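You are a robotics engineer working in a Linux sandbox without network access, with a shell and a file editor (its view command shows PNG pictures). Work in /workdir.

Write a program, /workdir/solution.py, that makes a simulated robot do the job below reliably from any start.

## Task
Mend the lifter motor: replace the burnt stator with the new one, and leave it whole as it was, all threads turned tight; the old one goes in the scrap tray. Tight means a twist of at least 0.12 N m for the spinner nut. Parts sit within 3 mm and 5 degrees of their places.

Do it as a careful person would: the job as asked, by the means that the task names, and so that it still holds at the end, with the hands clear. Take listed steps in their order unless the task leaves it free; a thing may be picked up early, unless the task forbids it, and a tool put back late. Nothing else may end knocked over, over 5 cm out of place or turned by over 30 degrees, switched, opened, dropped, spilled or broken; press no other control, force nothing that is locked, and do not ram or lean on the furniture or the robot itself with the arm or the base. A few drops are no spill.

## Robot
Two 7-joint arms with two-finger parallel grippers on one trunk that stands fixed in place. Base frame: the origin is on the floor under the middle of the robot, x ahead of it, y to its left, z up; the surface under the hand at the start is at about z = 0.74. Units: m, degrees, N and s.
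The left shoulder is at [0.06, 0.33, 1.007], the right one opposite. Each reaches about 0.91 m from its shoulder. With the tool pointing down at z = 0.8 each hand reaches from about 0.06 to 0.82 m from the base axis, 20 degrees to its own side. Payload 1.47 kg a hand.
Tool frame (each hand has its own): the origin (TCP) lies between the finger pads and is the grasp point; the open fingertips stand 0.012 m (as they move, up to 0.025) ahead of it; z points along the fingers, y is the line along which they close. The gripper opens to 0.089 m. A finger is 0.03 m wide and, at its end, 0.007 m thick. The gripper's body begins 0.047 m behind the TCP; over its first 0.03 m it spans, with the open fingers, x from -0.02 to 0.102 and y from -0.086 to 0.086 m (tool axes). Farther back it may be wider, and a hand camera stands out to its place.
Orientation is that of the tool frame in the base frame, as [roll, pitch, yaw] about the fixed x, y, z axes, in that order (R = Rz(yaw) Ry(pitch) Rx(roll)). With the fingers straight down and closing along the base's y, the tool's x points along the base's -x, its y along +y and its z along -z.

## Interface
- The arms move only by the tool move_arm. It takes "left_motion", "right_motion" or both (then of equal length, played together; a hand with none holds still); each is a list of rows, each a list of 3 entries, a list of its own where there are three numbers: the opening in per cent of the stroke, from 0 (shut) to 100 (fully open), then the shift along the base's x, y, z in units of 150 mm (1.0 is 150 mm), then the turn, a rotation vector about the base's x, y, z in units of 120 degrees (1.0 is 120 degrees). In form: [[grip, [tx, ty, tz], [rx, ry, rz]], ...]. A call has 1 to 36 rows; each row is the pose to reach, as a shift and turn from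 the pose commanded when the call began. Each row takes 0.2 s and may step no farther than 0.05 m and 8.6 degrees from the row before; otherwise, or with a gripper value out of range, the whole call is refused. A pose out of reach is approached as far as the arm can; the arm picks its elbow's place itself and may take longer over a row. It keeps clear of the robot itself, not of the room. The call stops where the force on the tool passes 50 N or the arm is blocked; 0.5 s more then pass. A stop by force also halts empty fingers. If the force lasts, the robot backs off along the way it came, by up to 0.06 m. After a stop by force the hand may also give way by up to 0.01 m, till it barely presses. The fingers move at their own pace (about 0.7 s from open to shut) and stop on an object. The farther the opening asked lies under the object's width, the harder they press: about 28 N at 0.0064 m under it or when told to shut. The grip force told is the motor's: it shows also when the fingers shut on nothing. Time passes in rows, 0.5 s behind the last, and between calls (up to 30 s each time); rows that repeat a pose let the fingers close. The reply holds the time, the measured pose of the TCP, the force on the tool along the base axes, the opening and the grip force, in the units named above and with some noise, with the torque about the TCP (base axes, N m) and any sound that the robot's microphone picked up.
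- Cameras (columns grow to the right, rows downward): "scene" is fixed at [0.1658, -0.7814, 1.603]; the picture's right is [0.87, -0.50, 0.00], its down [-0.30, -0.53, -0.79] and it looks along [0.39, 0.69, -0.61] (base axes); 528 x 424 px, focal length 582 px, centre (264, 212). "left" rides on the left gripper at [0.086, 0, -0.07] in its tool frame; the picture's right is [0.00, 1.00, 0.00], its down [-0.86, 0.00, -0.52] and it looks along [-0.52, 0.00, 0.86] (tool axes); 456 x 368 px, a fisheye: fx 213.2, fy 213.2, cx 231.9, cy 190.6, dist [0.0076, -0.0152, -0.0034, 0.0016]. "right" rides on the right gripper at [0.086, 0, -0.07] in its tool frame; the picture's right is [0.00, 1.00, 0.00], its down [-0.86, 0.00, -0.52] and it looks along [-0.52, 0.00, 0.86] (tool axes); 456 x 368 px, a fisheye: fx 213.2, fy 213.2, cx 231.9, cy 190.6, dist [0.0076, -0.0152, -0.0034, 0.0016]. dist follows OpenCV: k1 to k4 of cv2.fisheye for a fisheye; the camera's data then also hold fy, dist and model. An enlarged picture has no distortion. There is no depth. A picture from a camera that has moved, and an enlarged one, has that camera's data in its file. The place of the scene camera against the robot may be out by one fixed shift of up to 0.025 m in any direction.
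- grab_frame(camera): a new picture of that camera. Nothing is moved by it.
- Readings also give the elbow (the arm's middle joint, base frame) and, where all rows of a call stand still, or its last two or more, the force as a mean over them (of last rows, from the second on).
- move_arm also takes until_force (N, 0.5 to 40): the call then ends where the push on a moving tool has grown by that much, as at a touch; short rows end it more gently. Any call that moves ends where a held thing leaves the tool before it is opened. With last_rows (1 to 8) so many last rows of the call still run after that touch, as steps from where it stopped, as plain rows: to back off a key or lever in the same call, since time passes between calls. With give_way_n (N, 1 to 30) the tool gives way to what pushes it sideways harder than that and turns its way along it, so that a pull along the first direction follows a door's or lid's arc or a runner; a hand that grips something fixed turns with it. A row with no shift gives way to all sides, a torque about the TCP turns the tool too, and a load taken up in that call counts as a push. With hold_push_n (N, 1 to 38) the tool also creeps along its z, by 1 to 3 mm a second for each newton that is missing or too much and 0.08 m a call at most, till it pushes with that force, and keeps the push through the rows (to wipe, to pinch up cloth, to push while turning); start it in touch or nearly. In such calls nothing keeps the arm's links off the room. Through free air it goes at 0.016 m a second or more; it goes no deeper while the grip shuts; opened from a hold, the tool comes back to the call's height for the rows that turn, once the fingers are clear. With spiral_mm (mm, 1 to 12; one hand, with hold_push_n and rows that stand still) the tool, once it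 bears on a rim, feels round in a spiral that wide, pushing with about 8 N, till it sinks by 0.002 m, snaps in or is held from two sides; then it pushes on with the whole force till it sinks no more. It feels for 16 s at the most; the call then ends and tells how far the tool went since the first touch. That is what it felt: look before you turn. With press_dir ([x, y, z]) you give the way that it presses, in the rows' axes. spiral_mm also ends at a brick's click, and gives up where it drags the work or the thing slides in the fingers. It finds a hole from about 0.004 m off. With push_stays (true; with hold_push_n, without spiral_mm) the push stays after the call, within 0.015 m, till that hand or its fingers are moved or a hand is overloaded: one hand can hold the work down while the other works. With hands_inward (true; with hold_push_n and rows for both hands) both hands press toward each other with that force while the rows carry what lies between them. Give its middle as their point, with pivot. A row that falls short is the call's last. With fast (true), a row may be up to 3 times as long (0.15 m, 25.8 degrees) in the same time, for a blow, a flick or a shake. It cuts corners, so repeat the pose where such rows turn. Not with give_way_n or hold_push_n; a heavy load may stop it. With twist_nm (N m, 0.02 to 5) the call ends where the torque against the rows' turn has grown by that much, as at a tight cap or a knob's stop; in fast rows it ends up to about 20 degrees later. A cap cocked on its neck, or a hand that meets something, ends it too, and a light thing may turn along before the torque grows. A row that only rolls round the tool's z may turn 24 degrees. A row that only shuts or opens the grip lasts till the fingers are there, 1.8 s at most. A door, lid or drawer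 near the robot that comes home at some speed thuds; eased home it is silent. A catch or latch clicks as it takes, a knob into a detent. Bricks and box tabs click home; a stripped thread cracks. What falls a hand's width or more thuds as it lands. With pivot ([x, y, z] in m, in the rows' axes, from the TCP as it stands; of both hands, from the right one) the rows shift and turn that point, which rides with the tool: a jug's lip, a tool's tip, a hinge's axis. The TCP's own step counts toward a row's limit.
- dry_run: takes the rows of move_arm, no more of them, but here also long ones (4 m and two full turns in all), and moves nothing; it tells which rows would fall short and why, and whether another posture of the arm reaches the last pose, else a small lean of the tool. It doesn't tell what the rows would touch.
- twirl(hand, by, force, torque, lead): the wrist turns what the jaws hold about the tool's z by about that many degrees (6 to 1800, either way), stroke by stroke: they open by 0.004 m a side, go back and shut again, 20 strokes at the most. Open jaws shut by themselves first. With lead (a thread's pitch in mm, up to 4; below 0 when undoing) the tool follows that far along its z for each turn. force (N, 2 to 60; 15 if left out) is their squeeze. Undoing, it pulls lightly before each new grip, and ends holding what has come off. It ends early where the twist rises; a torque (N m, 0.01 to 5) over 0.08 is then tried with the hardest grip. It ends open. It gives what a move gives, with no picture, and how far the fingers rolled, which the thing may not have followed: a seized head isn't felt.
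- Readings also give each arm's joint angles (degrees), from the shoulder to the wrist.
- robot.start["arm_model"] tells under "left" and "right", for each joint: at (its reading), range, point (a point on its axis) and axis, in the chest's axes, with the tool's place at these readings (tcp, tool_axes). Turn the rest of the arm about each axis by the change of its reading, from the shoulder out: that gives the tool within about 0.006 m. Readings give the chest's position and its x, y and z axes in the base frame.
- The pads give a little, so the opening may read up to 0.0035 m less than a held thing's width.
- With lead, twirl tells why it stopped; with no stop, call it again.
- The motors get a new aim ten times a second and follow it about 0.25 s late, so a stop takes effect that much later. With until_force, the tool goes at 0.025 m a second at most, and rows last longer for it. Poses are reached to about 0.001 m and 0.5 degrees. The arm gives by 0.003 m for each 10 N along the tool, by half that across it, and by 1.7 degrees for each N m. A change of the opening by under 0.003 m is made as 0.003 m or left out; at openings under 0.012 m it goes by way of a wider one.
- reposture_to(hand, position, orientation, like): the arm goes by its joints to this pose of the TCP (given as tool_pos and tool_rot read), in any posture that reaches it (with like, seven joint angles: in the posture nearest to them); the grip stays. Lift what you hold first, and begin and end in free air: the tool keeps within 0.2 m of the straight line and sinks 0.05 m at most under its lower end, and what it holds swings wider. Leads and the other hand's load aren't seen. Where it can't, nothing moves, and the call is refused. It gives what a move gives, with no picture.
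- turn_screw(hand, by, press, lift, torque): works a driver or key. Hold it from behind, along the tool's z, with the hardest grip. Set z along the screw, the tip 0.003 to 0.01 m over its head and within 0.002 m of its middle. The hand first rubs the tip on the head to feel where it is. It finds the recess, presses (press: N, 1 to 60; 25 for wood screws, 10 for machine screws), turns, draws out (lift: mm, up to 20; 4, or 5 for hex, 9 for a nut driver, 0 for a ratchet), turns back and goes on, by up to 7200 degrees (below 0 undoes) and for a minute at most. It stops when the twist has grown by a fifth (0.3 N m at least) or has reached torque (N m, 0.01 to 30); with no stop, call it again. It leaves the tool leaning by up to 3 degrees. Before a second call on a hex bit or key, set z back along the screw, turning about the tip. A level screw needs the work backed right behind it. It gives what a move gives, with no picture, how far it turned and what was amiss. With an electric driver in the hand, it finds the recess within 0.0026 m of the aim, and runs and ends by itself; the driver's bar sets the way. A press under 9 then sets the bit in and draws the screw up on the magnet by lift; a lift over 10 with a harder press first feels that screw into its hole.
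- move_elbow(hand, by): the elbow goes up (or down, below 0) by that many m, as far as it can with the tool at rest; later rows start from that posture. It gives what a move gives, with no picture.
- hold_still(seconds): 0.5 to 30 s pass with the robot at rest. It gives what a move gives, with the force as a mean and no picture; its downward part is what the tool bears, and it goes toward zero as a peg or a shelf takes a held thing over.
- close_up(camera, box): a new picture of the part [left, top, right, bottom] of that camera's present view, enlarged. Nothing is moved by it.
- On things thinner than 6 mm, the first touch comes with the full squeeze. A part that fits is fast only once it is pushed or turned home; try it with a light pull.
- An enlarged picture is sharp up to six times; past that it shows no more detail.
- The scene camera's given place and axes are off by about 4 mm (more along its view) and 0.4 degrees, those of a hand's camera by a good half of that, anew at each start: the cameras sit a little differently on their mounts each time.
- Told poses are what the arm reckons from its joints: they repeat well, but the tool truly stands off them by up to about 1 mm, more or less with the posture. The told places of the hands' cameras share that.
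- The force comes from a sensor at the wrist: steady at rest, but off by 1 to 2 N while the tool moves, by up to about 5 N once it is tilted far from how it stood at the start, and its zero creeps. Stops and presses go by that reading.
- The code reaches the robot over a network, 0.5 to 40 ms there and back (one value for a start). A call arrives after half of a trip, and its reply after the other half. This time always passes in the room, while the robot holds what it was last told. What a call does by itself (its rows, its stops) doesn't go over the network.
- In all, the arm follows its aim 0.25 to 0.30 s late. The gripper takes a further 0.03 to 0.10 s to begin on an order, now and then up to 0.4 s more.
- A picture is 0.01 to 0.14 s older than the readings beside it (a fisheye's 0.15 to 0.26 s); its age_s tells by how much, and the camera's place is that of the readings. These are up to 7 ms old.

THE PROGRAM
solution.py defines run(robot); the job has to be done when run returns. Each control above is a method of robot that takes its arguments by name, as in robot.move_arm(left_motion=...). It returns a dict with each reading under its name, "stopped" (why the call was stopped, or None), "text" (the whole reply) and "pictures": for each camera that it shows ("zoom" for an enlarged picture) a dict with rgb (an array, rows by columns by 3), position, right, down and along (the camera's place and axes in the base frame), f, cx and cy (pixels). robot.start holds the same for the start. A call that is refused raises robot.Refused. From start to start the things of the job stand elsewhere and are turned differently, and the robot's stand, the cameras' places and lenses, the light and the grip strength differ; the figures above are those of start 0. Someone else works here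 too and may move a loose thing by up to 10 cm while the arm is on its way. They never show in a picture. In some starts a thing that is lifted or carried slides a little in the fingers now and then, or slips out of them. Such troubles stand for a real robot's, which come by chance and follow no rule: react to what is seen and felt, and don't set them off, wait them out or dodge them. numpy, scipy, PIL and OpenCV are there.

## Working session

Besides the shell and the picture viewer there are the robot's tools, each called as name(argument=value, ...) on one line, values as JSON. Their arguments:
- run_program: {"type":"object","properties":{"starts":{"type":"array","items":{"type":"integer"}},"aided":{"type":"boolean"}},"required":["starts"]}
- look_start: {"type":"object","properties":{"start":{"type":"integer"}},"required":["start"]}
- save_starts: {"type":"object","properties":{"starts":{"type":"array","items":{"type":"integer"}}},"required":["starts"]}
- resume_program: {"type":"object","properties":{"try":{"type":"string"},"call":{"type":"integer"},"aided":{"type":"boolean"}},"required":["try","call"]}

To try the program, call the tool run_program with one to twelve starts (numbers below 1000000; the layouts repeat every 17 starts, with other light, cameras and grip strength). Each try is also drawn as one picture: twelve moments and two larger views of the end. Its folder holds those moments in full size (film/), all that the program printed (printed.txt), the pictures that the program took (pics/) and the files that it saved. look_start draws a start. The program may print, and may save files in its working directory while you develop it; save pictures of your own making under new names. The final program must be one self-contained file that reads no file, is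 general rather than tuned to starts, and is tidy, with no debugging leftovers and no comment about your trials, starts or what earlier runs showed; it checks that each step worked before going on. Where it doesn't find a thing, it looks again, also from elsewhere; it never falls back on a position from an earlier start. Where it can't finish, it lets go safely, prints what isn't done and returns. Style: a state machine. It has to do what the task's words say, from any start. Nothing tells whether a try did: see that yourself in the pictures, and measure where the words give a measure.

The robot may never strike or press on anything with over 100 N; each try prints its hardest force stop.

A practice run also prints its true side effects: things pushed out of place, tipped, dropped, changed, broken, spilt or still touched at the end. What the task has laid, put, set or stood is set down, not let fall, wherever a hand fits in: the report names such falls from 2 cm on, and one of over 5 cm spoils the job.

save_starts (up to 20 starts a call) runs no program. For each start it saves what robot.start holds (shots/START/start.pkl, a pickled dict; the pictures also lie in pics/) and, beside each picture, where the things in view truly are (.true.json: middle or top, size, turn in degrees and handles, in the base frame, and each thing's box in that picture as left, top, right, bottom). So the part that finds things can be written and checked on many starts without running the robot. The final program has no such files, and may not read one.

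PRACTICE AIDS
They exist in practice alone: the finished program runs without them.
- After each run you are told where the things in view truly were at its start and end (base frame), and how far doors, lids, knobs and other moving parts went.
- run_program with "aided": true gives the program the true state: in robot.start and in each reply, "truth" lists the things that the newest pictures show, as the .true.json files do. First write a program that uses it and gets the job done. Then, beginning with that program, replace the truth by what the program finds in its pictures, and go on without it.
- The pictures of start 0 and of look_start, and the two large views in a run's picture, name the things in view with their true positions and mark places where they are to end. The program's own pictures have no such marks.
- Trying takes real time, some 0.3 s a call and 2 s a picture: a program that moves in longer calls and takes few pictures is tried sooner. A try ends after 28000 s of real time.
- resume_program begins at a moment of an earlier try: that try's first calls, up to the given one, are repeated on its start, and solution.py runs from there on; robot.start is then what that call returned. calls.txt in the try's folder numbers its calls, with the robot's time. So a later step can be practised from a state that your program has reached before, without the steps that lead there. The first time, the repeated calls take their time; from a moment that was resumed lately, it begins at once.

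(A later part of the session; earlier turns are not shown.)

run_program(starts=[207,209,120,121,122,123], aided=true)

```text
start 207: the program ran to its end; ended at 1163 s after 475 calls; force stops 0; side effects: none; picture: runs/036_start207/film.png
truly, at the start (base frame, m): new stator middle [0.682, -0.035, 0.761], turned -144.0 degrees; lifter propeller middle [0.69, 0.08, 0.808], turned -90.0 degrees; propeller washer middle [0.69, 0.08, 0.816], turned -90.0 degrees; motor bell middle [0.69, 0.08, 0.804], turned -90.0 degrees; spinner nut middle [0.69, 0.08, 0.832], turned -90.0 degrees; scrap tray top [0.773, -0.114, 0.758], turned 12.0 degrees; motor boom middle [0.69, 0.146, 0.774], turned -90.0 degrees; motor repair board middle [0.69, 0.08, 0.755], turned -90.0 degrees; orange crew t-shirt middle [0.449, -0.5, 0.77], its own corners (two of the hem, then the upper outer ends) [[0.371, -0.479, 0.742], [0.437, -0.529, 0.745], [0.436, -0.586, 0.741], [0.393, -0.411, 0.741]], the middle of its top edge [0.547, -0.525, 0.749], 18% lying open
truly, at the end (base frame, m): lifter propeller middle [0.69, 0.08, 0.808], turned -88.0 degrees; propeller washer middle [0.69, 0.08, 0.816], turned 81.0 degrees; motor bell middle [0.69, 0.08, 0.804], turned -89.0 degrees; spinner nut middle [0.69, 0.08, 0.832], turned 139.0 degrees; burnt stator middle [0.774, -0.113, 0.765], turned -34.0 degrees; scrap tray top [0.773, -0.114, 0.758], turned 12.0 degrees; orange crew t-shirt middle [0.449, -0.5, 0.77], its own corners (two of the hem, then the upper outer ends) [[0.371, -0.479, 0.742], [0.437, -0.529, 0.745], [0.436, -0.586, 0.741], [0.393, -0.411, 0.741]], the middle of its top edge [0.547, -0.525, 0.749], 18% lying open; motor boom middle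 [0.69, 0.146, 0.774], turned -90.0 degrees; motor repair board middle [0.69, 0.08, 0.755], turned -90.0 degrees; video plug middle [0.503, 0.708, 0.746], turned 90.0 degrees
Setback while trying to unscrew the spinner nut: the spinner nut slipped out of the fingers.
Setback while trying to lift off the washer: the washer slipped out of the fingers.
Setback while trying to lift off the washer: the washer slipped out of the fingers.
Setback while trying to pull off the bell: the right arm stopped in row 8 (right hand): the held thing left the tool; the commanded pose is now the measured one.
Setback while trying to lay the burnt stator in the scrap tray: the burnt stator slipped out of the fingers.
Setback while trying to fit the new stator: the new stator slipped out of the fingers.
Setback while trying to fit the bell: the bell slipped out of the fingers.
Setback while trying to fit the propeller: the propeller slipped out of the fingers.
The motor is mended, and the burnt stator lies in the scrap tray.

start 209: the program ran to its end; ended at 993 s after 409 calls; force stops 0; side effects: none; picture: runs/036_start209/film.png
truly, at the start (base frame, m): new stator middle [0.776, 0.071, 0.761], turned 101.0 degrees; lifter propeller middle [0.69, 0.08, 0.808], turned -90.0 degrees; propeller washer middle [0.69, 0.08, 0.816], turned -90.0 degrees; motor bell middle [0.69, 0.08, 0.804], turned -90.0 degrees; spinner nut middle [0.69, 0.08, 0.832], turned -90.0 degrees; scrap tray top [0.727, -0.155, 0.753], turned -16.0 degrees; motor boom middle [0.69, 0.146, 0.774], turned -90.0 degrees; orange crew t-shirt middle [0.449, -0.5, 0.77], its own corners (two of the hem, then the upper outer ends) [[0.371, -0.479, 0.742], [0.437, -0.529, 0.745], [0.436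, -0.586, 0.741], [0.393, -0.411, 0.741]], the middle of its top edge [0.547, -0.525, 0.749], 18% lying open; scrap tray middle [0.727, -0.156, 0.761], turned -16.0 degrees; motor repair board middle [0.69, 0.08, 0.755], turned -90.0 degrees
truly, at the end (base frame, m): new stator middle [0.691, 0.08, 0.785], turned 91.0 degrees; lifter propeller middle [0.691, 0.08, 0.808], turned -90.0 degrees; propeller washer middle [0.691, 0.08, 0.816], turned 67.0 degrees; motor bell middle [0.691, 0.08, 0.804], turned -89.0 degrees; spinner nut middle [0.691, 0.08, 0.832], turned -115.0 degrees; burnt stator middle [0.728, -0.158, 0.76], turned -45.0 degrees; scrap tray top [0.728, -0.157, 0.753], turned -15.0 degrees; orange crew t-shirt middle [0.449, -0.5, 0.77], its own corners (two of the hem, then the upper outer ends) [[0.371, -0.479, 0.742], [0.437, -0.529, 0.745], [0.436, -0.586, 0.741], [0.393, -0.411, 0.741]], the middle of its top edge [0.547, -0.525, 0.749], 18% lying open; motor boom middle [0.691, 0.145, 0.774], turned -90.0 degrees; scrap tray middle [0.728, -0.159, 0.761], turned -15.0 degrees; video plug middle [0.503, 0.708, 0.746], turned 90.0 degrees; motor repair board middle [0.691, 0.08, 0.755], turned -90.0 degrees
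Setback while trying to lift off the washer: the washer slipped out of the fingers.
Setback while trying to pull off the bell: the bell slipped out of the fingers.
Setback while trying to lay the burnt stator in the scrap tray: the burnt stator slipped out of the fingers.
Setback while trying to fit the new stator: the left arm stopped in row 5 (left hand): the held thing left the tool; the commanded pose is now the measured one.
Setback while trying to fit the new stator: the new stator slipped out of the fingers.
Setback while trying to fit the propeller: the propeller slipped out of the fingers.
Setback while trying to fit the spinner nut: the spinner nut slipped out of the fingers.
The motor is mended, and the burnt stator lies in the scrap tray.

start 120: the program ran to its end; ended at 834 s after 323 calls; force stops 0; side effects: none; picture: runs/036_start120/film.png
truly, at the start (base frame, m): new stator middle [0.708, 0.103, 0.761], turned 44.0 degrees; lifter propeller middle [0.74, 0.18, 0.808], turned -90.0 degrees; propeller washer middle [0.74, 0.18, 0.816], turned -90.0 degrees; motor bell middle [0.74, 0.18, 0.804], turned -90.0 degrees; spinner nut middle [0.74, 0.18, 0.832], turned -90.0 degrees; scrap tray top [0.751, -0.054, 0.754], turned -57.0 degrees; scrap tray middle [0.751, -0.056, 0.762], turned -57.0 degrees; orange crew t-shirt middle [0.498, -0.4, 0.77], its own corners (two of the hem, then the upper outer ends) [[0.421, -0.379, 0.742], [0.487, -0.429, 0.745], [0.486, -0.486, 0.741], [0.443, -0.311, 0.741]], the middle of its top edge [0.597, -0.425, 0.749], 18% lying open
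truly, at the end (base frame, m): new stator middle [0.708, 0.103, 0.761], turned 44.0 degrees; lifter propeller middle [0.69, 0.224, 0.759], turned -82.0 degrees; propeller washer middle [0.67, 0.31, 0.757], turned -48.0 degrees; motor bell middle [0.65, 0.06, 0.777], turned -90.0 degrees; spinner nut middle [0.65, 0.129, 0.766], turned 146.0 degrees; burnt stator middle [0.65, 0.359, 0.761], turned -75.0 degrees; scrap tray top [0.751, -0.056, 0.754], turned -57.0 degrees; orange crew t-shirt middle [0.498, -0.4, 0.77], its own corners (two of the hem, then the upper outer ends) [[0.421, -0.379, 0.742], [0.487, -0.429, 0.745], [0.486, -0.486, 0.741], [0.443, -0.311, 0.741]], the middle of its top edge [0.597, -0.425, 0.749], 18% lying open; motor boom middle [0.74, 0.245, 0.774], turned -90.0 degrees; motor repair board middle [0.74, 0.18, 0.755], turned -90.0 degrees
Setback while trying to unscrew the spinner nut: the spinner nut slipped out of the fingers.
Setback while trying to lift off the washer: the washer slipped out of the fingers.
Setback while trying to lift off the propeller: the propeller slipped out of the fingers.
Setback while trying to lay the burnt stator in the scrap tray: the burnt stator slipped out of the fingers.
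Setback while trying to lay the burnt stator in the scrap tray: the hand has no room in the tray.
Not done: could not lay the burnt stator in the scrap tray, nor do what follows.

start 121: the program ran to its end; ended at 1049 s after 441 calls; force stops 0; side effects: none; picture: runs/036_start121/film.png
truly, at the start (base frame, m): new stator middle [0.689, -0.028, 0.761], turned -99.0 degrees; lifter propeller middle [0.69, 0.08, 0.808], turned -90.0 degrees; propeller washer middle [0.69, 0.08, 0.816], turned -90.0 degrees; motor bell middle [0.69, 0.08, 0.804], turned -90.0 degrees; spinner nut middle [0.69, 0.08, 0.832], turned -90.0 degrees; scrap tray top [0.784, 0.0, 0.758], turned -147.0 degrees; motor boom middle [0.69, 0.146, 0.774], turned -90.0 degrees; motor repair board middle [0.69, 0.08, 0.755], turned -90.0 degrees
truly, at the end (base frame, m): lifter propeller middle [0.69, 0.08, 0.808], turned -87.0 degrees; propeller washer middle [0.691, 0.08, 0.816], turned -71.0 degrees; motor bell middle [0.691, 0.08, 0.804], turned -90.0 degrees; spinner nut middle [0.691, 0.08, 0.832], turned -74.0 degrees; burnt stator middle [0.785, -0.001, 0.765], turned -178.0 degrees; scrap tray top [0.785, 0.0, 0.758], turned -147.0 degrees; orange crew t-shirt middle [0.449, -0.5, 0.77], its own corners (two of the hem, then the upper outer ends) [[0.371, -0.479, 0.742], [0.437, -0.529, 0.745], [0.436, -0.586, 0.741], [0.393, -0.411, 0.741]], the middle of its top edge [0.547, -0.525, 0.749], 18% lying open; motor boom middle [0.69, 0.146, 0.774], turned -90.0 degrees; motor repair board middle [0.691, 0.08, 0.755], turned -90.0 degrees; video plug middle [0.503, 0.708, 0.746], turned 90.0 degrees
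Setback while trying to lift off the washer: the washer slipped out of the fingers.
Setback while trying to pull off the bell: the bell slipped out of the fingers.
Setback while trying to lay the burnt stator in the scrap tray: the burnt stator slipped out of the fingers.
Setback while trying to lay the burnt stator in the scrap tray: the burnt stator is no longer where it was.
Setback while trying to fit the new stator: the new stator slipped out of the fingers.
Setback while trying to fit the propeller: the propeller slipped out of the fingers.
Setback while trying to fit the spinner nut: the spinner nut slipped out of the fingers.
The motor is mended, and the burnt stator lies in the scrap tray.

start 122: the program ran to its end; ended at 1066 s after 404 calls; force stops 0; side effects: none; picture: runs/036_start122/film.png
truly, at the start (base frame, m): new stator middle [0.682, -0.035, 0.761], turned -144.0 degrees; lifter propeller middle [0.69, 0.08, 0.808], turned -90.0 degrees; propeller washer middle [0.69, 0.08, 0.816], turned -90.0 degrees; motor bell middle [0.69, 0.08, 0.804], turned -90.0 degrees; spinner nut middle [0.69, 0.08, 0.832], turned -90.0 degrees; scrap tray top [0.773, -0.114, 0.758], turned 12.0 degrees; motor boom middle [0.69, 0.146, 0.774], turned -90.0 degrees; motor repair board middle [0.69, 0.08, 0.755], turned -90.0 degrees
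truly, at the end (base frame, m): lifter propeller middle [0.691, 0.08, 0.808], turned -87.0 degrees; propeller washer middle [0.69, 0.08, 0.816], turned 93.0 degrees; motor bell middle [0.69, 0.08, 0.804], turned -151.0 degrees; spinner nut middle [0.69, 0.08, 0.832], turned 61.0 degrees; burnt stator middle [0.774, -0.114, 0.765], turned -33.0 degrees; scrap tray top [0.773, -0.114, 0.758], turned 12.0 degrees; orange crew t-shirt middle [0.449, -0.5, 0.77], its own corners (two of the hem, then the upper outer ends) [[0.371, -0.479, 0.742], [0.437, -0.529, 0.745], [0.436, -0.586, 0.741], [0.393, -0.411, 0.741]], the middle of its top edge [0.547, -0.525, 0.749], 18% lying open; motor boom middle [0.69, 0.146, 0.774], turned -90.0 degrees; motor repair board middle [0.69, 0.08, 0.755], turned -90.0 degrees; video plug middle [0.503, 0.708, 0.746], turned 90.0 degrees
Setback while trying to unscrew the spinner nut: the spinner nut slipped out of the fingers.
Setback while trying to lay the burnt stator in the scrap tray: the burnt stator slipped out of the fingers.
Setback while trying to fit the new stator: the new stator slipped out of the fingers.
Setback while trying to fit the bell: the bell slipped out of the fingers.
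Setback while trying to fit the propeller: the propeller slipped out of the fingers.
Setback while trying to fit the washer: the washer slipped out of the fingers.
The motor is mended, and the burnt stator lies in the scrap tray.

start 123: the program ran to its end; ended at 1073 s after 447 calls; force stops 0; side effects: none; picture: runs/036_start123/film.png
truly, at the start (base frame, m): new stator middle [0.72, -0.189, 0.756], turned 40.0 degrees; lifter propeller middle [0.64, 0.03, 0.808], turned -90.0 degrees; propeller washer middle [0.64, 0.03, 0.816], turned -90.0 degrees; motor bell middle [0.64, 0.03, 0.804], turned -90.0 degrees; spinner nut middle [0.64, 0.03, 0.832], turned -90.0 degrees; scrap tray top [0.735, -0.081, 0.758], turned -5.0 degrees; motor boom middle [0.64, 0.096, 0.774], turned -90.0 degrees
truly, at the end (base frame, m): lifter propeller middle [0.64, 0.031, 0.808], turned -90.0 degrees; propeller washer middle [0.64, 0.031, 0.816], turned 111.0 degrees; motor bell middle [0.64, 0.031, 0.804], turned -151.0 degrees; spinner nut middle [0.64, 0.031, 0.832], turned -9.0 degrees; burnt stator middle [0.736, -0.079, 0.765], turned -35.0 degrees; scrap tray top [0.735, -0.081, 0.758], turned -5.0 degrees; orange crew t-shirt middle [0.399, -0.55, 0.77], its own corners (two of the hem, then the upper outer ends) [[0.321, -0.529, 0.742], [0.387, -0.579, 0.745], [0.386, -0.636, 0.741], [0.343, -0.461, 0.741]], the middle of its top edge [0.497, -0.575, 0.749], 18% lying open; motor boom middle [0.64, 0.096, 0.774], turned -90.0 degrees; video plug middle [0.453, 0.658, 0.746], turned 90.0 degrees; motor repair board middle [0.64, 0.03, 0.755], turned -90.0 degrees; scrap tray middle [0.735, -0.081, 0.766], turned -5.0 degrees
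Setback while trying to lift off the washer: the washer slipped out of the fingers.
Setback while trying to lift off the propeller: the propeller slipped out of the fingers.
Setback while trying to lay the burnt stator in the scrap tray: the burnt stator slipped out of the fingers.
Setback while trying to fit the new stator: the new stator slipped out of the fingers.
Setback while trying to fit the bell: the bell slipped out of the fingers.
Setback while trying to fit the spinner nut: the spinner nut slipped out of the fingers.
The motor is mended, and the burnt stator lies in the scrap tray.
```

```bash
cd /workdir; n=$(grep -n "STATE.*SCRAP" runs/036_start120/log.txt | head -1 | cut -d: -f1); tail -n +$n runs/036_start120/log.txt | grep -E "STATE|PLAN|PRINT|FOUND|DROP|grip<release|scrap tray|HOLD" | cut -c1-170 | head -60
```

```text
STATE 160 SCRAP burnt stator t 577.5
  PLAN burnt stator (59.5, 'left', 'head', -15, 'lean', 30, 'off', -11, 'turn', -90.0)
  DROP 167 burnt stator at [0.7354 0.1824 0.8436]
PRINT Setback while trying to lay the burnt stator in the scrap tray: the burnt stator slipped out of the fingers.
  FOUND propeller [0.6902 0.2247 0.7537] tilt 0 0.81*/0.81*/0.84 was [-0. -0.  0.] err [ 0.2  0.7 -0.3] tt 178
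  FOUND burnt stator [0.7403 0.1805 0.7778] tilt 0 0.81*/0.81*/0.84 was None err [ 0.3  1.5 -0.2] tt 0
STATE 178 SCRAP burnt stator t 601.7
  PLAN burnt stator (59.5, 'left', 'head', -15, 'lean', 30, 'off', -11, 'turn', -90.0)
  187 FIT <genexpr> scrap tray 0.65 [ 0.7515 -0.054   0.7501] tilt 9.4 yaw 122.3 moved [1.2 2.2 1.4] err [ 0.6  1.1 -0.1] true tilt 10 yaw -57.0
PRINT Setback while trying to lay the burnt stator in the scrap tray: the hand has no room in the tray.
  HOLD burnt stator True 0.76*/0.80 0.76*/0.81 shift [0.  0.1 0. ] turn 0.0 err [0.4 0.8 0.7] tt 0
  192 grip<release<set_down L 4 [0.6452, 0.3604, 0.7862] [-179.6, -30.3, -0.2] J7 3.3 E1.24 F [-0.01, -0.17, 0.07] g 0.0449   
  FOUND propeller [0.69   0.2246 0.7541] tilt 0 0.80*/0.80*/0.85 was [ 0.  0. -0.] err [-0.   0.6  0.1] tt 178
STATE 199 SCRAP burnt stator t 636.3
  PLAN burnt stator None
  PLAN burnt stator (3.3, 'left', 'head', -30, 'lean', 0, 'off', 0, 'turn', 0.0)
  HOLD burnt stator True 0.76*/0.78 0.76*/0.80 shift [-0.3 -0.  -0. ] turn 0.0 err [-0.1  1.3  0. ] tt 0
  213 grip<release<set_down L 4 [0.6505, 0.3603, 0.7818] [179.8, -0.4, -30.3] J7 -24.3 E1.21 F [-0.17, -0.02, -0.07] g 0.0449   
  FOUND propeller [0.6902 0.2245 0.7541] tilt 0 0.84*/0.84*/0.85 was [-0.  0. -0.] err [0.2 0.5 0.1] tt 178
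STATE 220 SCRAP burnt stator t 669.4
  PLAN burnt stator None
  PLAN burnt stator (3.3, 'left', 'head', -30, 'lean', 0, 'off', 0, 'turn', 0.0)
  HOLD burnt stator True 0.76*/0.77 0.76*/0.78 shift [0.1 0.1 0. ] turn 0.0 err [-0.2  1.3  0.1] tt 0
  233 grip<release<set_down L 4 [0.6501, 0.3604, 0.782] [180.0, -0.2, -30.0] J7 -21.9 E1.21 F [-0.19, -0.08, 0.05] g 0.0449   
  FOUND propeller [0.6899 0.2246 0.7541] tilt 0 0.85*/0.85* was [ 0. -0. -0.] err [-0.1  0.6  0.1] tt 178
STATE 240 SCRAP burnt stator t 701.4
  PLAN burnt stator None
  PLAN burnt stator (3.3, 'left', 'head', -30, 'lean', 0, 'off', 0, 'turn', 0.0)
  HOLD burnt stator True 0.78*/0.79 0.78*/0.81 shift [0.5 0.2 0. ] turn 0.0 err [-0.   1.3 -0.1] tt 0
  253 grip<release<set_down L 4 [0.6506, 0.3606, 0.7817] [179.9, -0.1, -30.1] J7 -19.7 E1.20 F [0.05, -0.18, 0.19] g 0.0449   
  FOUND propeller [0.6901 0.2247 0.7541] tilt 0 0.86*/0.86* was [-0. -0.  0.] err [0.1 0.7 0.1] tt 178
STATE 260 SCRAP burnt stator t 733.1
  PLAN burnt stator None
  PLAN burnt stator (3.3, 'left', 'head', -30, 'lean', 0, 'off', 0, 'turn', 0.0)
  HOLD burnt stator True 0.77*/0.77 0.77*/0.80 shift [ 0.5 -0.   0. ] turn 0.0 err [0.1 1.  0.8] tt 0
  273 grip<release<set_down L 4 [0.6499, 0.3605, 0.7819] [-180.0, -0.3, -30.2] J7 -17.7 E1.20 F [0.01, 0.03, 0.1] g 0.0449   
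  FOUND propeller [0.6902 0.2248 0.7541] tilt 0 0.83*/0.83*/0.83 was [-0. -0.  0.] err [0.2 0.8 0.1] tt 178
STATE 280 SCRAP burnt stator t 764.9
  PLAN burnt stator None
  PLAN burnt stator (3.3, 'left', 'head', -30, 'lean', 0, 'off', 0, 'turn', 0.0)
  HOLD burnt stator True 0.72*/0.77 0.72*/0.79 shift [ 1.3  0.1 -0. ] turn 0.0 err [0.2 0.5 1.2] tt 0
  294 grip<release<set_down L 4 [0.6494, 0.3606, 0.782] [-179.8, 0.0, -30.0] J7 -15.7 E1.20 F [-0.1, 0.1, 0.22] g 0.0449   
  FOUND propeller [0.6902 0.2245 0.7541] tilt 0 0.84*/0.84* was [-0.  0. -0.] err [0.2 0.5 0.1] tt 178
STATE 301 SCRAP burnt stator t 798.1
  PLAN burnt stator None
  PLAN burnt stator (3.3, 'left', 'head', -30, 'lean', 0, 'off', 0, 'turn', 0.0)
  HOLD burnt stator True 0.76*/0.78 0.76*/0.80 shift [-0.2  0.   0. ] turn 0.0 err [0.2 1.1 0.1] tt 0
  315 grip<release<set_down L 4 [0.6506, 0.3598, 0.7815] [179.9, 0.0, -30.2] J7 -14.4 E1.19 F [-0.18, 0.03, -0.02] g 0.0449   
  FOUND propeller [0.69   0.2247 0.7541] tilt 0 0.86*/0.86* was [ 0. -0. -0.] err [0.  0.7 0.1] tt 178
PRINT Not done: could not lay the burnt stator in the scrap tray, nor do what follows.
```

```bash
cd /workdir && wc -l sol/*.py && cat sol/g_job.py
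```

```text
  103 sol/a_geo.py
  247 sol/b_vis.py
  137 sol/c_parts.py
  213 sol/d_arm.py
  273 sol/e_bench.py
  407 sol/f_work.py
  323 sol/g_job.py
 1703 total

# ----------------------------------------------------------------------------- the job

class State(Enum):
    SURVEY = "find the motor"
    REVIEW = "look the board over"
    SEARCH = "find the {}"
    RIGHT = "stand the {} up"
    SHOVE = "push the {} into the open"
    UNSCREW = "unscrew the {}"
    LIFT_OFF = "lift off the {}"
    PULL_OFF = "pull off the {}"
    SCRAP = "lay the {} in the scrap tray"
    FIT = "fit the {}"
    SNAP = "snap the {} home"
    TIGHTEN = "tighten the {}"
    INSPECT = "inspect the work"
    DONE = "done"


ATTEMPTS = 8
BELL_TOP = 0.0178
THREAD_PITCH = 0.001
THREAD_LENGTH = 0.006
TIGHTENING_TORQUE = 0.2
NUDGES = MM * np.array([(0, 0, 0), (1.2, 0, 0), (-1.2, 0, 0), (0, 1.2, 0), (0, -1.2, 0),
                        (2.4, 0, 0), (-2.4, 0, 0)])


class Job(Worker):
    """The state machine. What is known of the bench decides which state comes next."""

    def __init__(self, robot):
        super().__init__(robot)
        self.done = set()
        self.propeller_yaw = None
        self.handlers = {
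            State.SURVEY: self.survey, State.REVIEW: self.review, State.SEARCH: self.find,
            State.RIGHT: self.right, State.SHOVE: self.shove, State.UNSCREW: self.unscrew,
            State.LIFT_OFF: self.lift_off, State.PULL_OFF: self.pull_off, State.SCRAP: self.scrap,
            State.FIT: self.fit, State.SNAP: self.snap, State.TIGHTEN: self.tighten, State.INSPECT: self.inspect}

    def step(self):
        """The step of the repair that is due, and the part that it is about."""
        mounted = self.bench.mounted
        if BURNT in mounted[:-1]:
            return {NUT: State.UNSCREW, BELL: State.PULL_OFF}.get(mounted[-1], State.LIFT_OFF), mounted[-1]
        if State.SCRAP not in self.done:
            return State.SCRAP, BURNT
        if BELL in mounted and State.SNAP not in self.done:
            return State.SNAP, BELL
        if mounted[-1:] == [PROPELLER] and abs(wrap(self.bench.yaws[PROPELLER] - self.propeller_yaw, 180)) > 3.5:
            return State.LIFT_OFF, PROPELLER
        if len(mounted) < len(NEW_BUILD):
            return State.FIT, NEW_BUILD[len(mounted)]
        return next((state for state in (State.TIGHTEN, State.INSPECT) if state not in self.done), State.DONE), NUT

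    def due(self):
        """The next state: the step that is due, or what has to be put right before it."""
        bench = self.bench
        if State.SURVEY not in self.done:
            return State.SURVEY, BELL
        state, part = self.step()
        if state is not State.DONE and State.REVIEW not in self.done:
            return State.REVIEW, part
        for other, pose in bench.loose.items():
            if pose.pos[2] > bench.motor.pos[2] + 0.01:  # it has come to lie on the motor
                state, part = State.LIFT_OFF, other
        for needed in (part, TRAY) if state is State.SCRAP else (part,):
            if not bench.knows(needed):
                return State.SEARCH, needed
        if part in bench.loose and part is PROPELLER and not bench.plan(part, self.arms, ANY_STYLE):
            return State.SHOVE, part
        if part in bench.loose and bench.loose[part].tilt > FALLEN:
            return State.RIGHT, part
        return state, part

    def run(self):
        attempts = Counter()
        state, part = self.due()
        while state is not State.DONE and attempts[state, part] < ATTEMPTS:
            attempts[state, part] += state is not State.REVIEW
            self.done.discard(State.REVIEW)
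            try:
                self.handlers[state](part)
            except Trouble as trouble:
                print(f"Setback while trying to {state.value.format(part.name)}: {trouble}.")
                self.recover()
            state, part = self.due()
        for arm in self.arms:
            with suppress(Trouble):
                self.travel(arm, arm.home)
        if state is State.DONE:
            print("The motor is mended, and the burnt stator lies in the scrap tray.")
        else:
            print(f"Not done: could not {state.value.format(part.name)}, nor do what follows.")

    def recover(self):
        """Free the hands: lift them clear, and lay down what is still held."""
        with suppress(Trouble):
            if self.hold:
                self.check_hold()
        for arm in sorted(self.arms, key=lambda arm: arm is self.helper):
            with suppress(Trouble):
                if not (self.hold and self.hold.arm is arm) and arm.opening < arm.gap - 3 * MM:
                    arm.grip(arm.gap + FINGER_PLAY)
                arm.move(self.above(arm.aim))
        self.helper = None
        for lay_down in (self.park, self.park, self.park, self.let_down):
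            for arm in self.arms:
                with suppress(Trouble):
                    if arm.cramped:
                        arm.relax()
            with suppress(Trouble):
                if self.hold:
                    lay_down()

    # --- the states

    def survey(self, _):
        for arm in self.arms:
            self.travel(arm, arm.home)
            arm.calibrate()
        self.find_motor()
        for arm in sorted(self.arms, key=lambda arm: arm is self.nearest(self.bench.motor.pos)):
            self.balance_colours(arm)
        self.bench.yaws[PROPELLER] = 90.0
        self.measure(self.approach_motor(), PROPELLER)
        self.propeller_yaw = self.bench.yaws[PROPELLER]
        self.done.add(State.SURVEY)

    def review(self, _):
        """Search for all that has been moved, or has not been seen since it was lost."""
        self.done.add(State.REVIEW)
        wanted = NEW_BUILD + [TRAY] + ([] if State.SCRAP in self.done else [BURNT])
        for part in self.strays() + [part for part in wanted if not self.bench.knows(part)]:
            with suppress(Trouble):
                self.find(part)

    def right(self, part):
        plan = self.bench.righting(part, self.arms)
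        if plan is None:
            self.bench.forget(part)
            raise Trouble("no hand has room to take it")
        self.take(part, plan)
        self.park()

    def shove(self, part):
        cost, arm, start, shift = self.bench.way_out(part, self.arms)
        if np.isfinite(cost):
            arm.opening = 0.0
            self.travel(arm, start)
            self.lower(arm, start)
            arm.feel(start + shift, 6, step=2.5 * MM)
            arm.move(arm.aim + -0.004 * unit(shift))
            arm.move(self.above(arm.aim))
        self.bench.forget(part)

    def unscrew(self, nut):
        """Twirling with lead pulls at the nut, which can lift the boom: that is for the last turn."""
        for _ in range(6):
            plan = self.choose(nut, self.arms, CENTRED)
            self.reach(nut, plan)
            arm, turns = plan.arm, (THREAD_LENGTH - self.bench.slackness) / THREAD_PITCH
            if turns > 1.3:
                arm.twirl(by=-360 * min(turns - 0.5, 3), force=30, torque=0.6)
                continue
            if turns < 0.3:  # a nut that merely sits on its thread clings to it, so it is run on first
                arm.twirl(by=540, force=30, lead=THREAD_PITCH / MM)
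            reply = arm.twirl(by=-900, force=30, lead=-THREAD_PITCH / MM)
            if "come off" in (reply["stopped"] or ""):
                hold = self.grasp(nut, plan)
                if not self.snagged(arm, nut):
                    self.lift(hold)
                    return self.park()
                arm.grip(nut.width + FINGER_PLAY)
        raise Trouble("it does not come off its thread")

    def lift_off(self, part):
        self.take(part, self.choose(part, self.arms, ANY_STYLE))
        self.park()

    def pull_off(self, bell):
        """The bell is snapped on and the boom lies loose, so the other hand holds the boom down."""
        bench = self.bench
        helper = self.nearest(bench.motor(Y))
        puller = next(arm for arm in self.arms if arm is not helper)
        rot = turn(-30 * bench.motor.rot[:, 0]) @ tool_rot(bench.board().yaw)
        press = Pose((0, 0.072, -0.002), bench.motor.rot.T @ rot).raised(-fingertip(0.0))
        helper.opening = STROKE
        self.travel(helper, bench.motor @ press)
        self.measure_motor(helper)
        helper.grip(0.0)
        helper.move(self.above(bench.motor @ press))
        self.lower(helper, bench.motor @ press + 0.008 * UP)
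        if not helper.feel(bench.motor @ press + -0.006 * UP, 4):
            raise Trouble("the boom is not felt")
        helper.play([helper.aim + -0.009 * UP])
        self.helper = helper
        plan = self.choose(bell, [puller], [(45, 0.0)])
        self.reach(bell, plan)
        hold = self.grasp(bell, plan)
        puller.feel(puller.aim + 0.014 * UP, 35, step=0.8 * MM)
        self.lift(hold)
        self.helper = None
        helper.move(helper.aim + 0.06 * (UP + 0.6 * bench.motor.rot[:, 1]))
        self.park()

    def scrap(self, stator):
        bench = self.bench
        plan = bench.plan(stator, self.arms, ANY_STYLE, bench.loose[TRAY].raised(TRAY_FLOOR))
        if plan is None and bench.in_tray(stator):
            bench.forget(stator)
            return self.done.add(State.SCRAP)
        if plan is None:
            return self.lift_off(stator)
        self.take(stator, plan)
        self.stand_back(bench.loose[TRAY].raised(TRAY_FLOOR) @ Pose((0, 0, 0), turn(plan.turn * UP)), 0.05, 0.0)
        floor = self.measure(plan.arm, TRAY).raised(TRAY_FLOOR)
        cost, target = bench.best_turn(self.hold, floor)
        if not np.isfinite(cost):
            raise Trouble("the hand has no room in the tray")
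        self.set_down(target)
        bench.forget(stator)
        self.done.add(State.SCRAP)

    def fit(self, part):
        bench = self.bench
        if part is NEW:
            bench.yaws[part] = bench.yaws[BURNT]
        if part is PROPELLER:
            bench.yaws[part] = self.propeller_yaw
        bench.slackness = THREAD_LENGTH
        period = {NUT: 15, NEW: 30}.get(part, 360)
        plan = bench.plan(part, self.arms, CENTRED if part is NUT else ANY_STYLE, bench.seat(part), period)
        if plan is None:
            return self.lift_off(part)
        self.take(part, plan)
        arm = plan.arm
        bench.yaws[part] += plan.turn
        self.stand_back(bench.seat(part), 0.02, 0.04)
        self.measure_motor(arm)
        self.slide_on()
        if part is NUT:
            arm.twirl(by=720, force=30, lead=THREAD_PITCH / MM)
        self.release()
        bench.mounted.append(part)
        arm.move(self.above(arm.aim))
        self.measure_seat(arm, part)
        if part not in bench.mounted:
            raise Trouble("it is not seen on its seat")

    def slide_on(self):
        """Lower the held part over the post or shaft, feeling round if it lands on the top."""
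        arm, part = self.hold[:2]
        seat = self.bench.seat(part)
        entry = self.bench.top() - seat.pos[2] + 0.003
        arm.move(self.above(self.tool_for(seat)))
        for nudge in NUDGES @ turn(heading_of(arm.aim.rot) * UP).T:
            if not self.measure_hold() or part is NUT and not self.can_twirl():
                raise Trouble("it sits badly in the fingers")
            arm.move(self.tool_for(seat) + nudge + entry * UP)
            arm.feel(self.tool_for(seat) + nudge + -0.012 * UP, 7, step=1.2 * MM)
            self.check_hold()
            if self.is_down(seat) or self.measure_hold() and self.is_down(seat):
                return
            arm.move(Pose([*arm.aim.pos[:2], self.tool_for(seat).pos[2] + entry], arm.aim.rot))
        raise Trouble("it does not slide on")

    def can_twirl(self):
        """Whether the held part is straight in the fingers, and they reach down to its wall."""
        _, part, pose, _ = self.hold
        return pose.tilt > 176 and pose.pos[2] - fingertip(part.width) < part.wall.max() - 0.004

    def is_down(self, seat):
        return self.hold.arm.pose.pos[2] - self.tool_for(seat).pos[2] < 0.004

    def snap(self, bell):
        """The bell would slip in a grip, so the fingertips push on it, astride its collar."""
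        bench = self.bench
        arm = self.nearest(bench.motor.pos)
        arm.opening = 0.023
        push = Pose(BELL_TOP * UP, tool_rot(arm.outward(bench.motor.pos))).raised(-fingertip(arm.opening))
        self.travel(arm, push + bench.seat(bell).pos + 0.04 * UP)
        push += self.measure(arm, bell).pos
        arm.move(push + 0.035 * UP)
        if not arm.feel(push + -0.012 * UP, 4, step=2.5 * MM) or arm.pose.pos[2] > push.pos[2] + 0.005:
            raise Trouble("the fingertips do not come down on it")
        for force in (26, 36):
            arm.press(force)
            if "snap" in self.rig.heard.rpartition("pop")[2]:
                return self.done.add(State.SNAP)
        raise Trouble("no snap is heard")

    def tighten(self, nut):
        for _ in range(5):
            plan = self.choose(nut, self.arms, CENTRED)
            self.reach(nut, plan)
            reply = plan.arm.twirl(by=1080, force=30, lead=THREAD_PITCH / MM, torque=TIGHTENING_TORQUE)
            if "torque asked for" in (reply["stopped"] or ""):
                return self.done.add(State.TIGHTEN)
        raise Trouble("the twist does not rise")

    def inspect(self, nut):
        """See that the tight nut is down on the washer, and that the tray holds the burnt stator."""
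        bench = self.bench
        self.measure(self.approach_motor(), nut)
        if bench.slackness > 1.5 * MM:
            self.done.remove(State.TIGHTEN)
            self.unscrew(nut)
            raise Trouble("the nut stuck fast above its seat")
        tray = bench.loose.get(TRAY)
        if tray:
            floor = np.array(list(itertools.product(np.linspace(-0.04, 0.04, 21), np.linspace(-0.03, 0.03, 15), [0.01])))
            view = self.hover(tray.pos, 0.13).look(tray.pos, 0.12)
            if view.shows(SOOT, tray(floor)[None]).mean() < 0.08:
                self.done.remove(State.SCRAP)
                raise Trouble("the burnt stator is not in the tray")
        self.done.add(State.INSPECT)


def run(robot):
    Job(robot).run()
```

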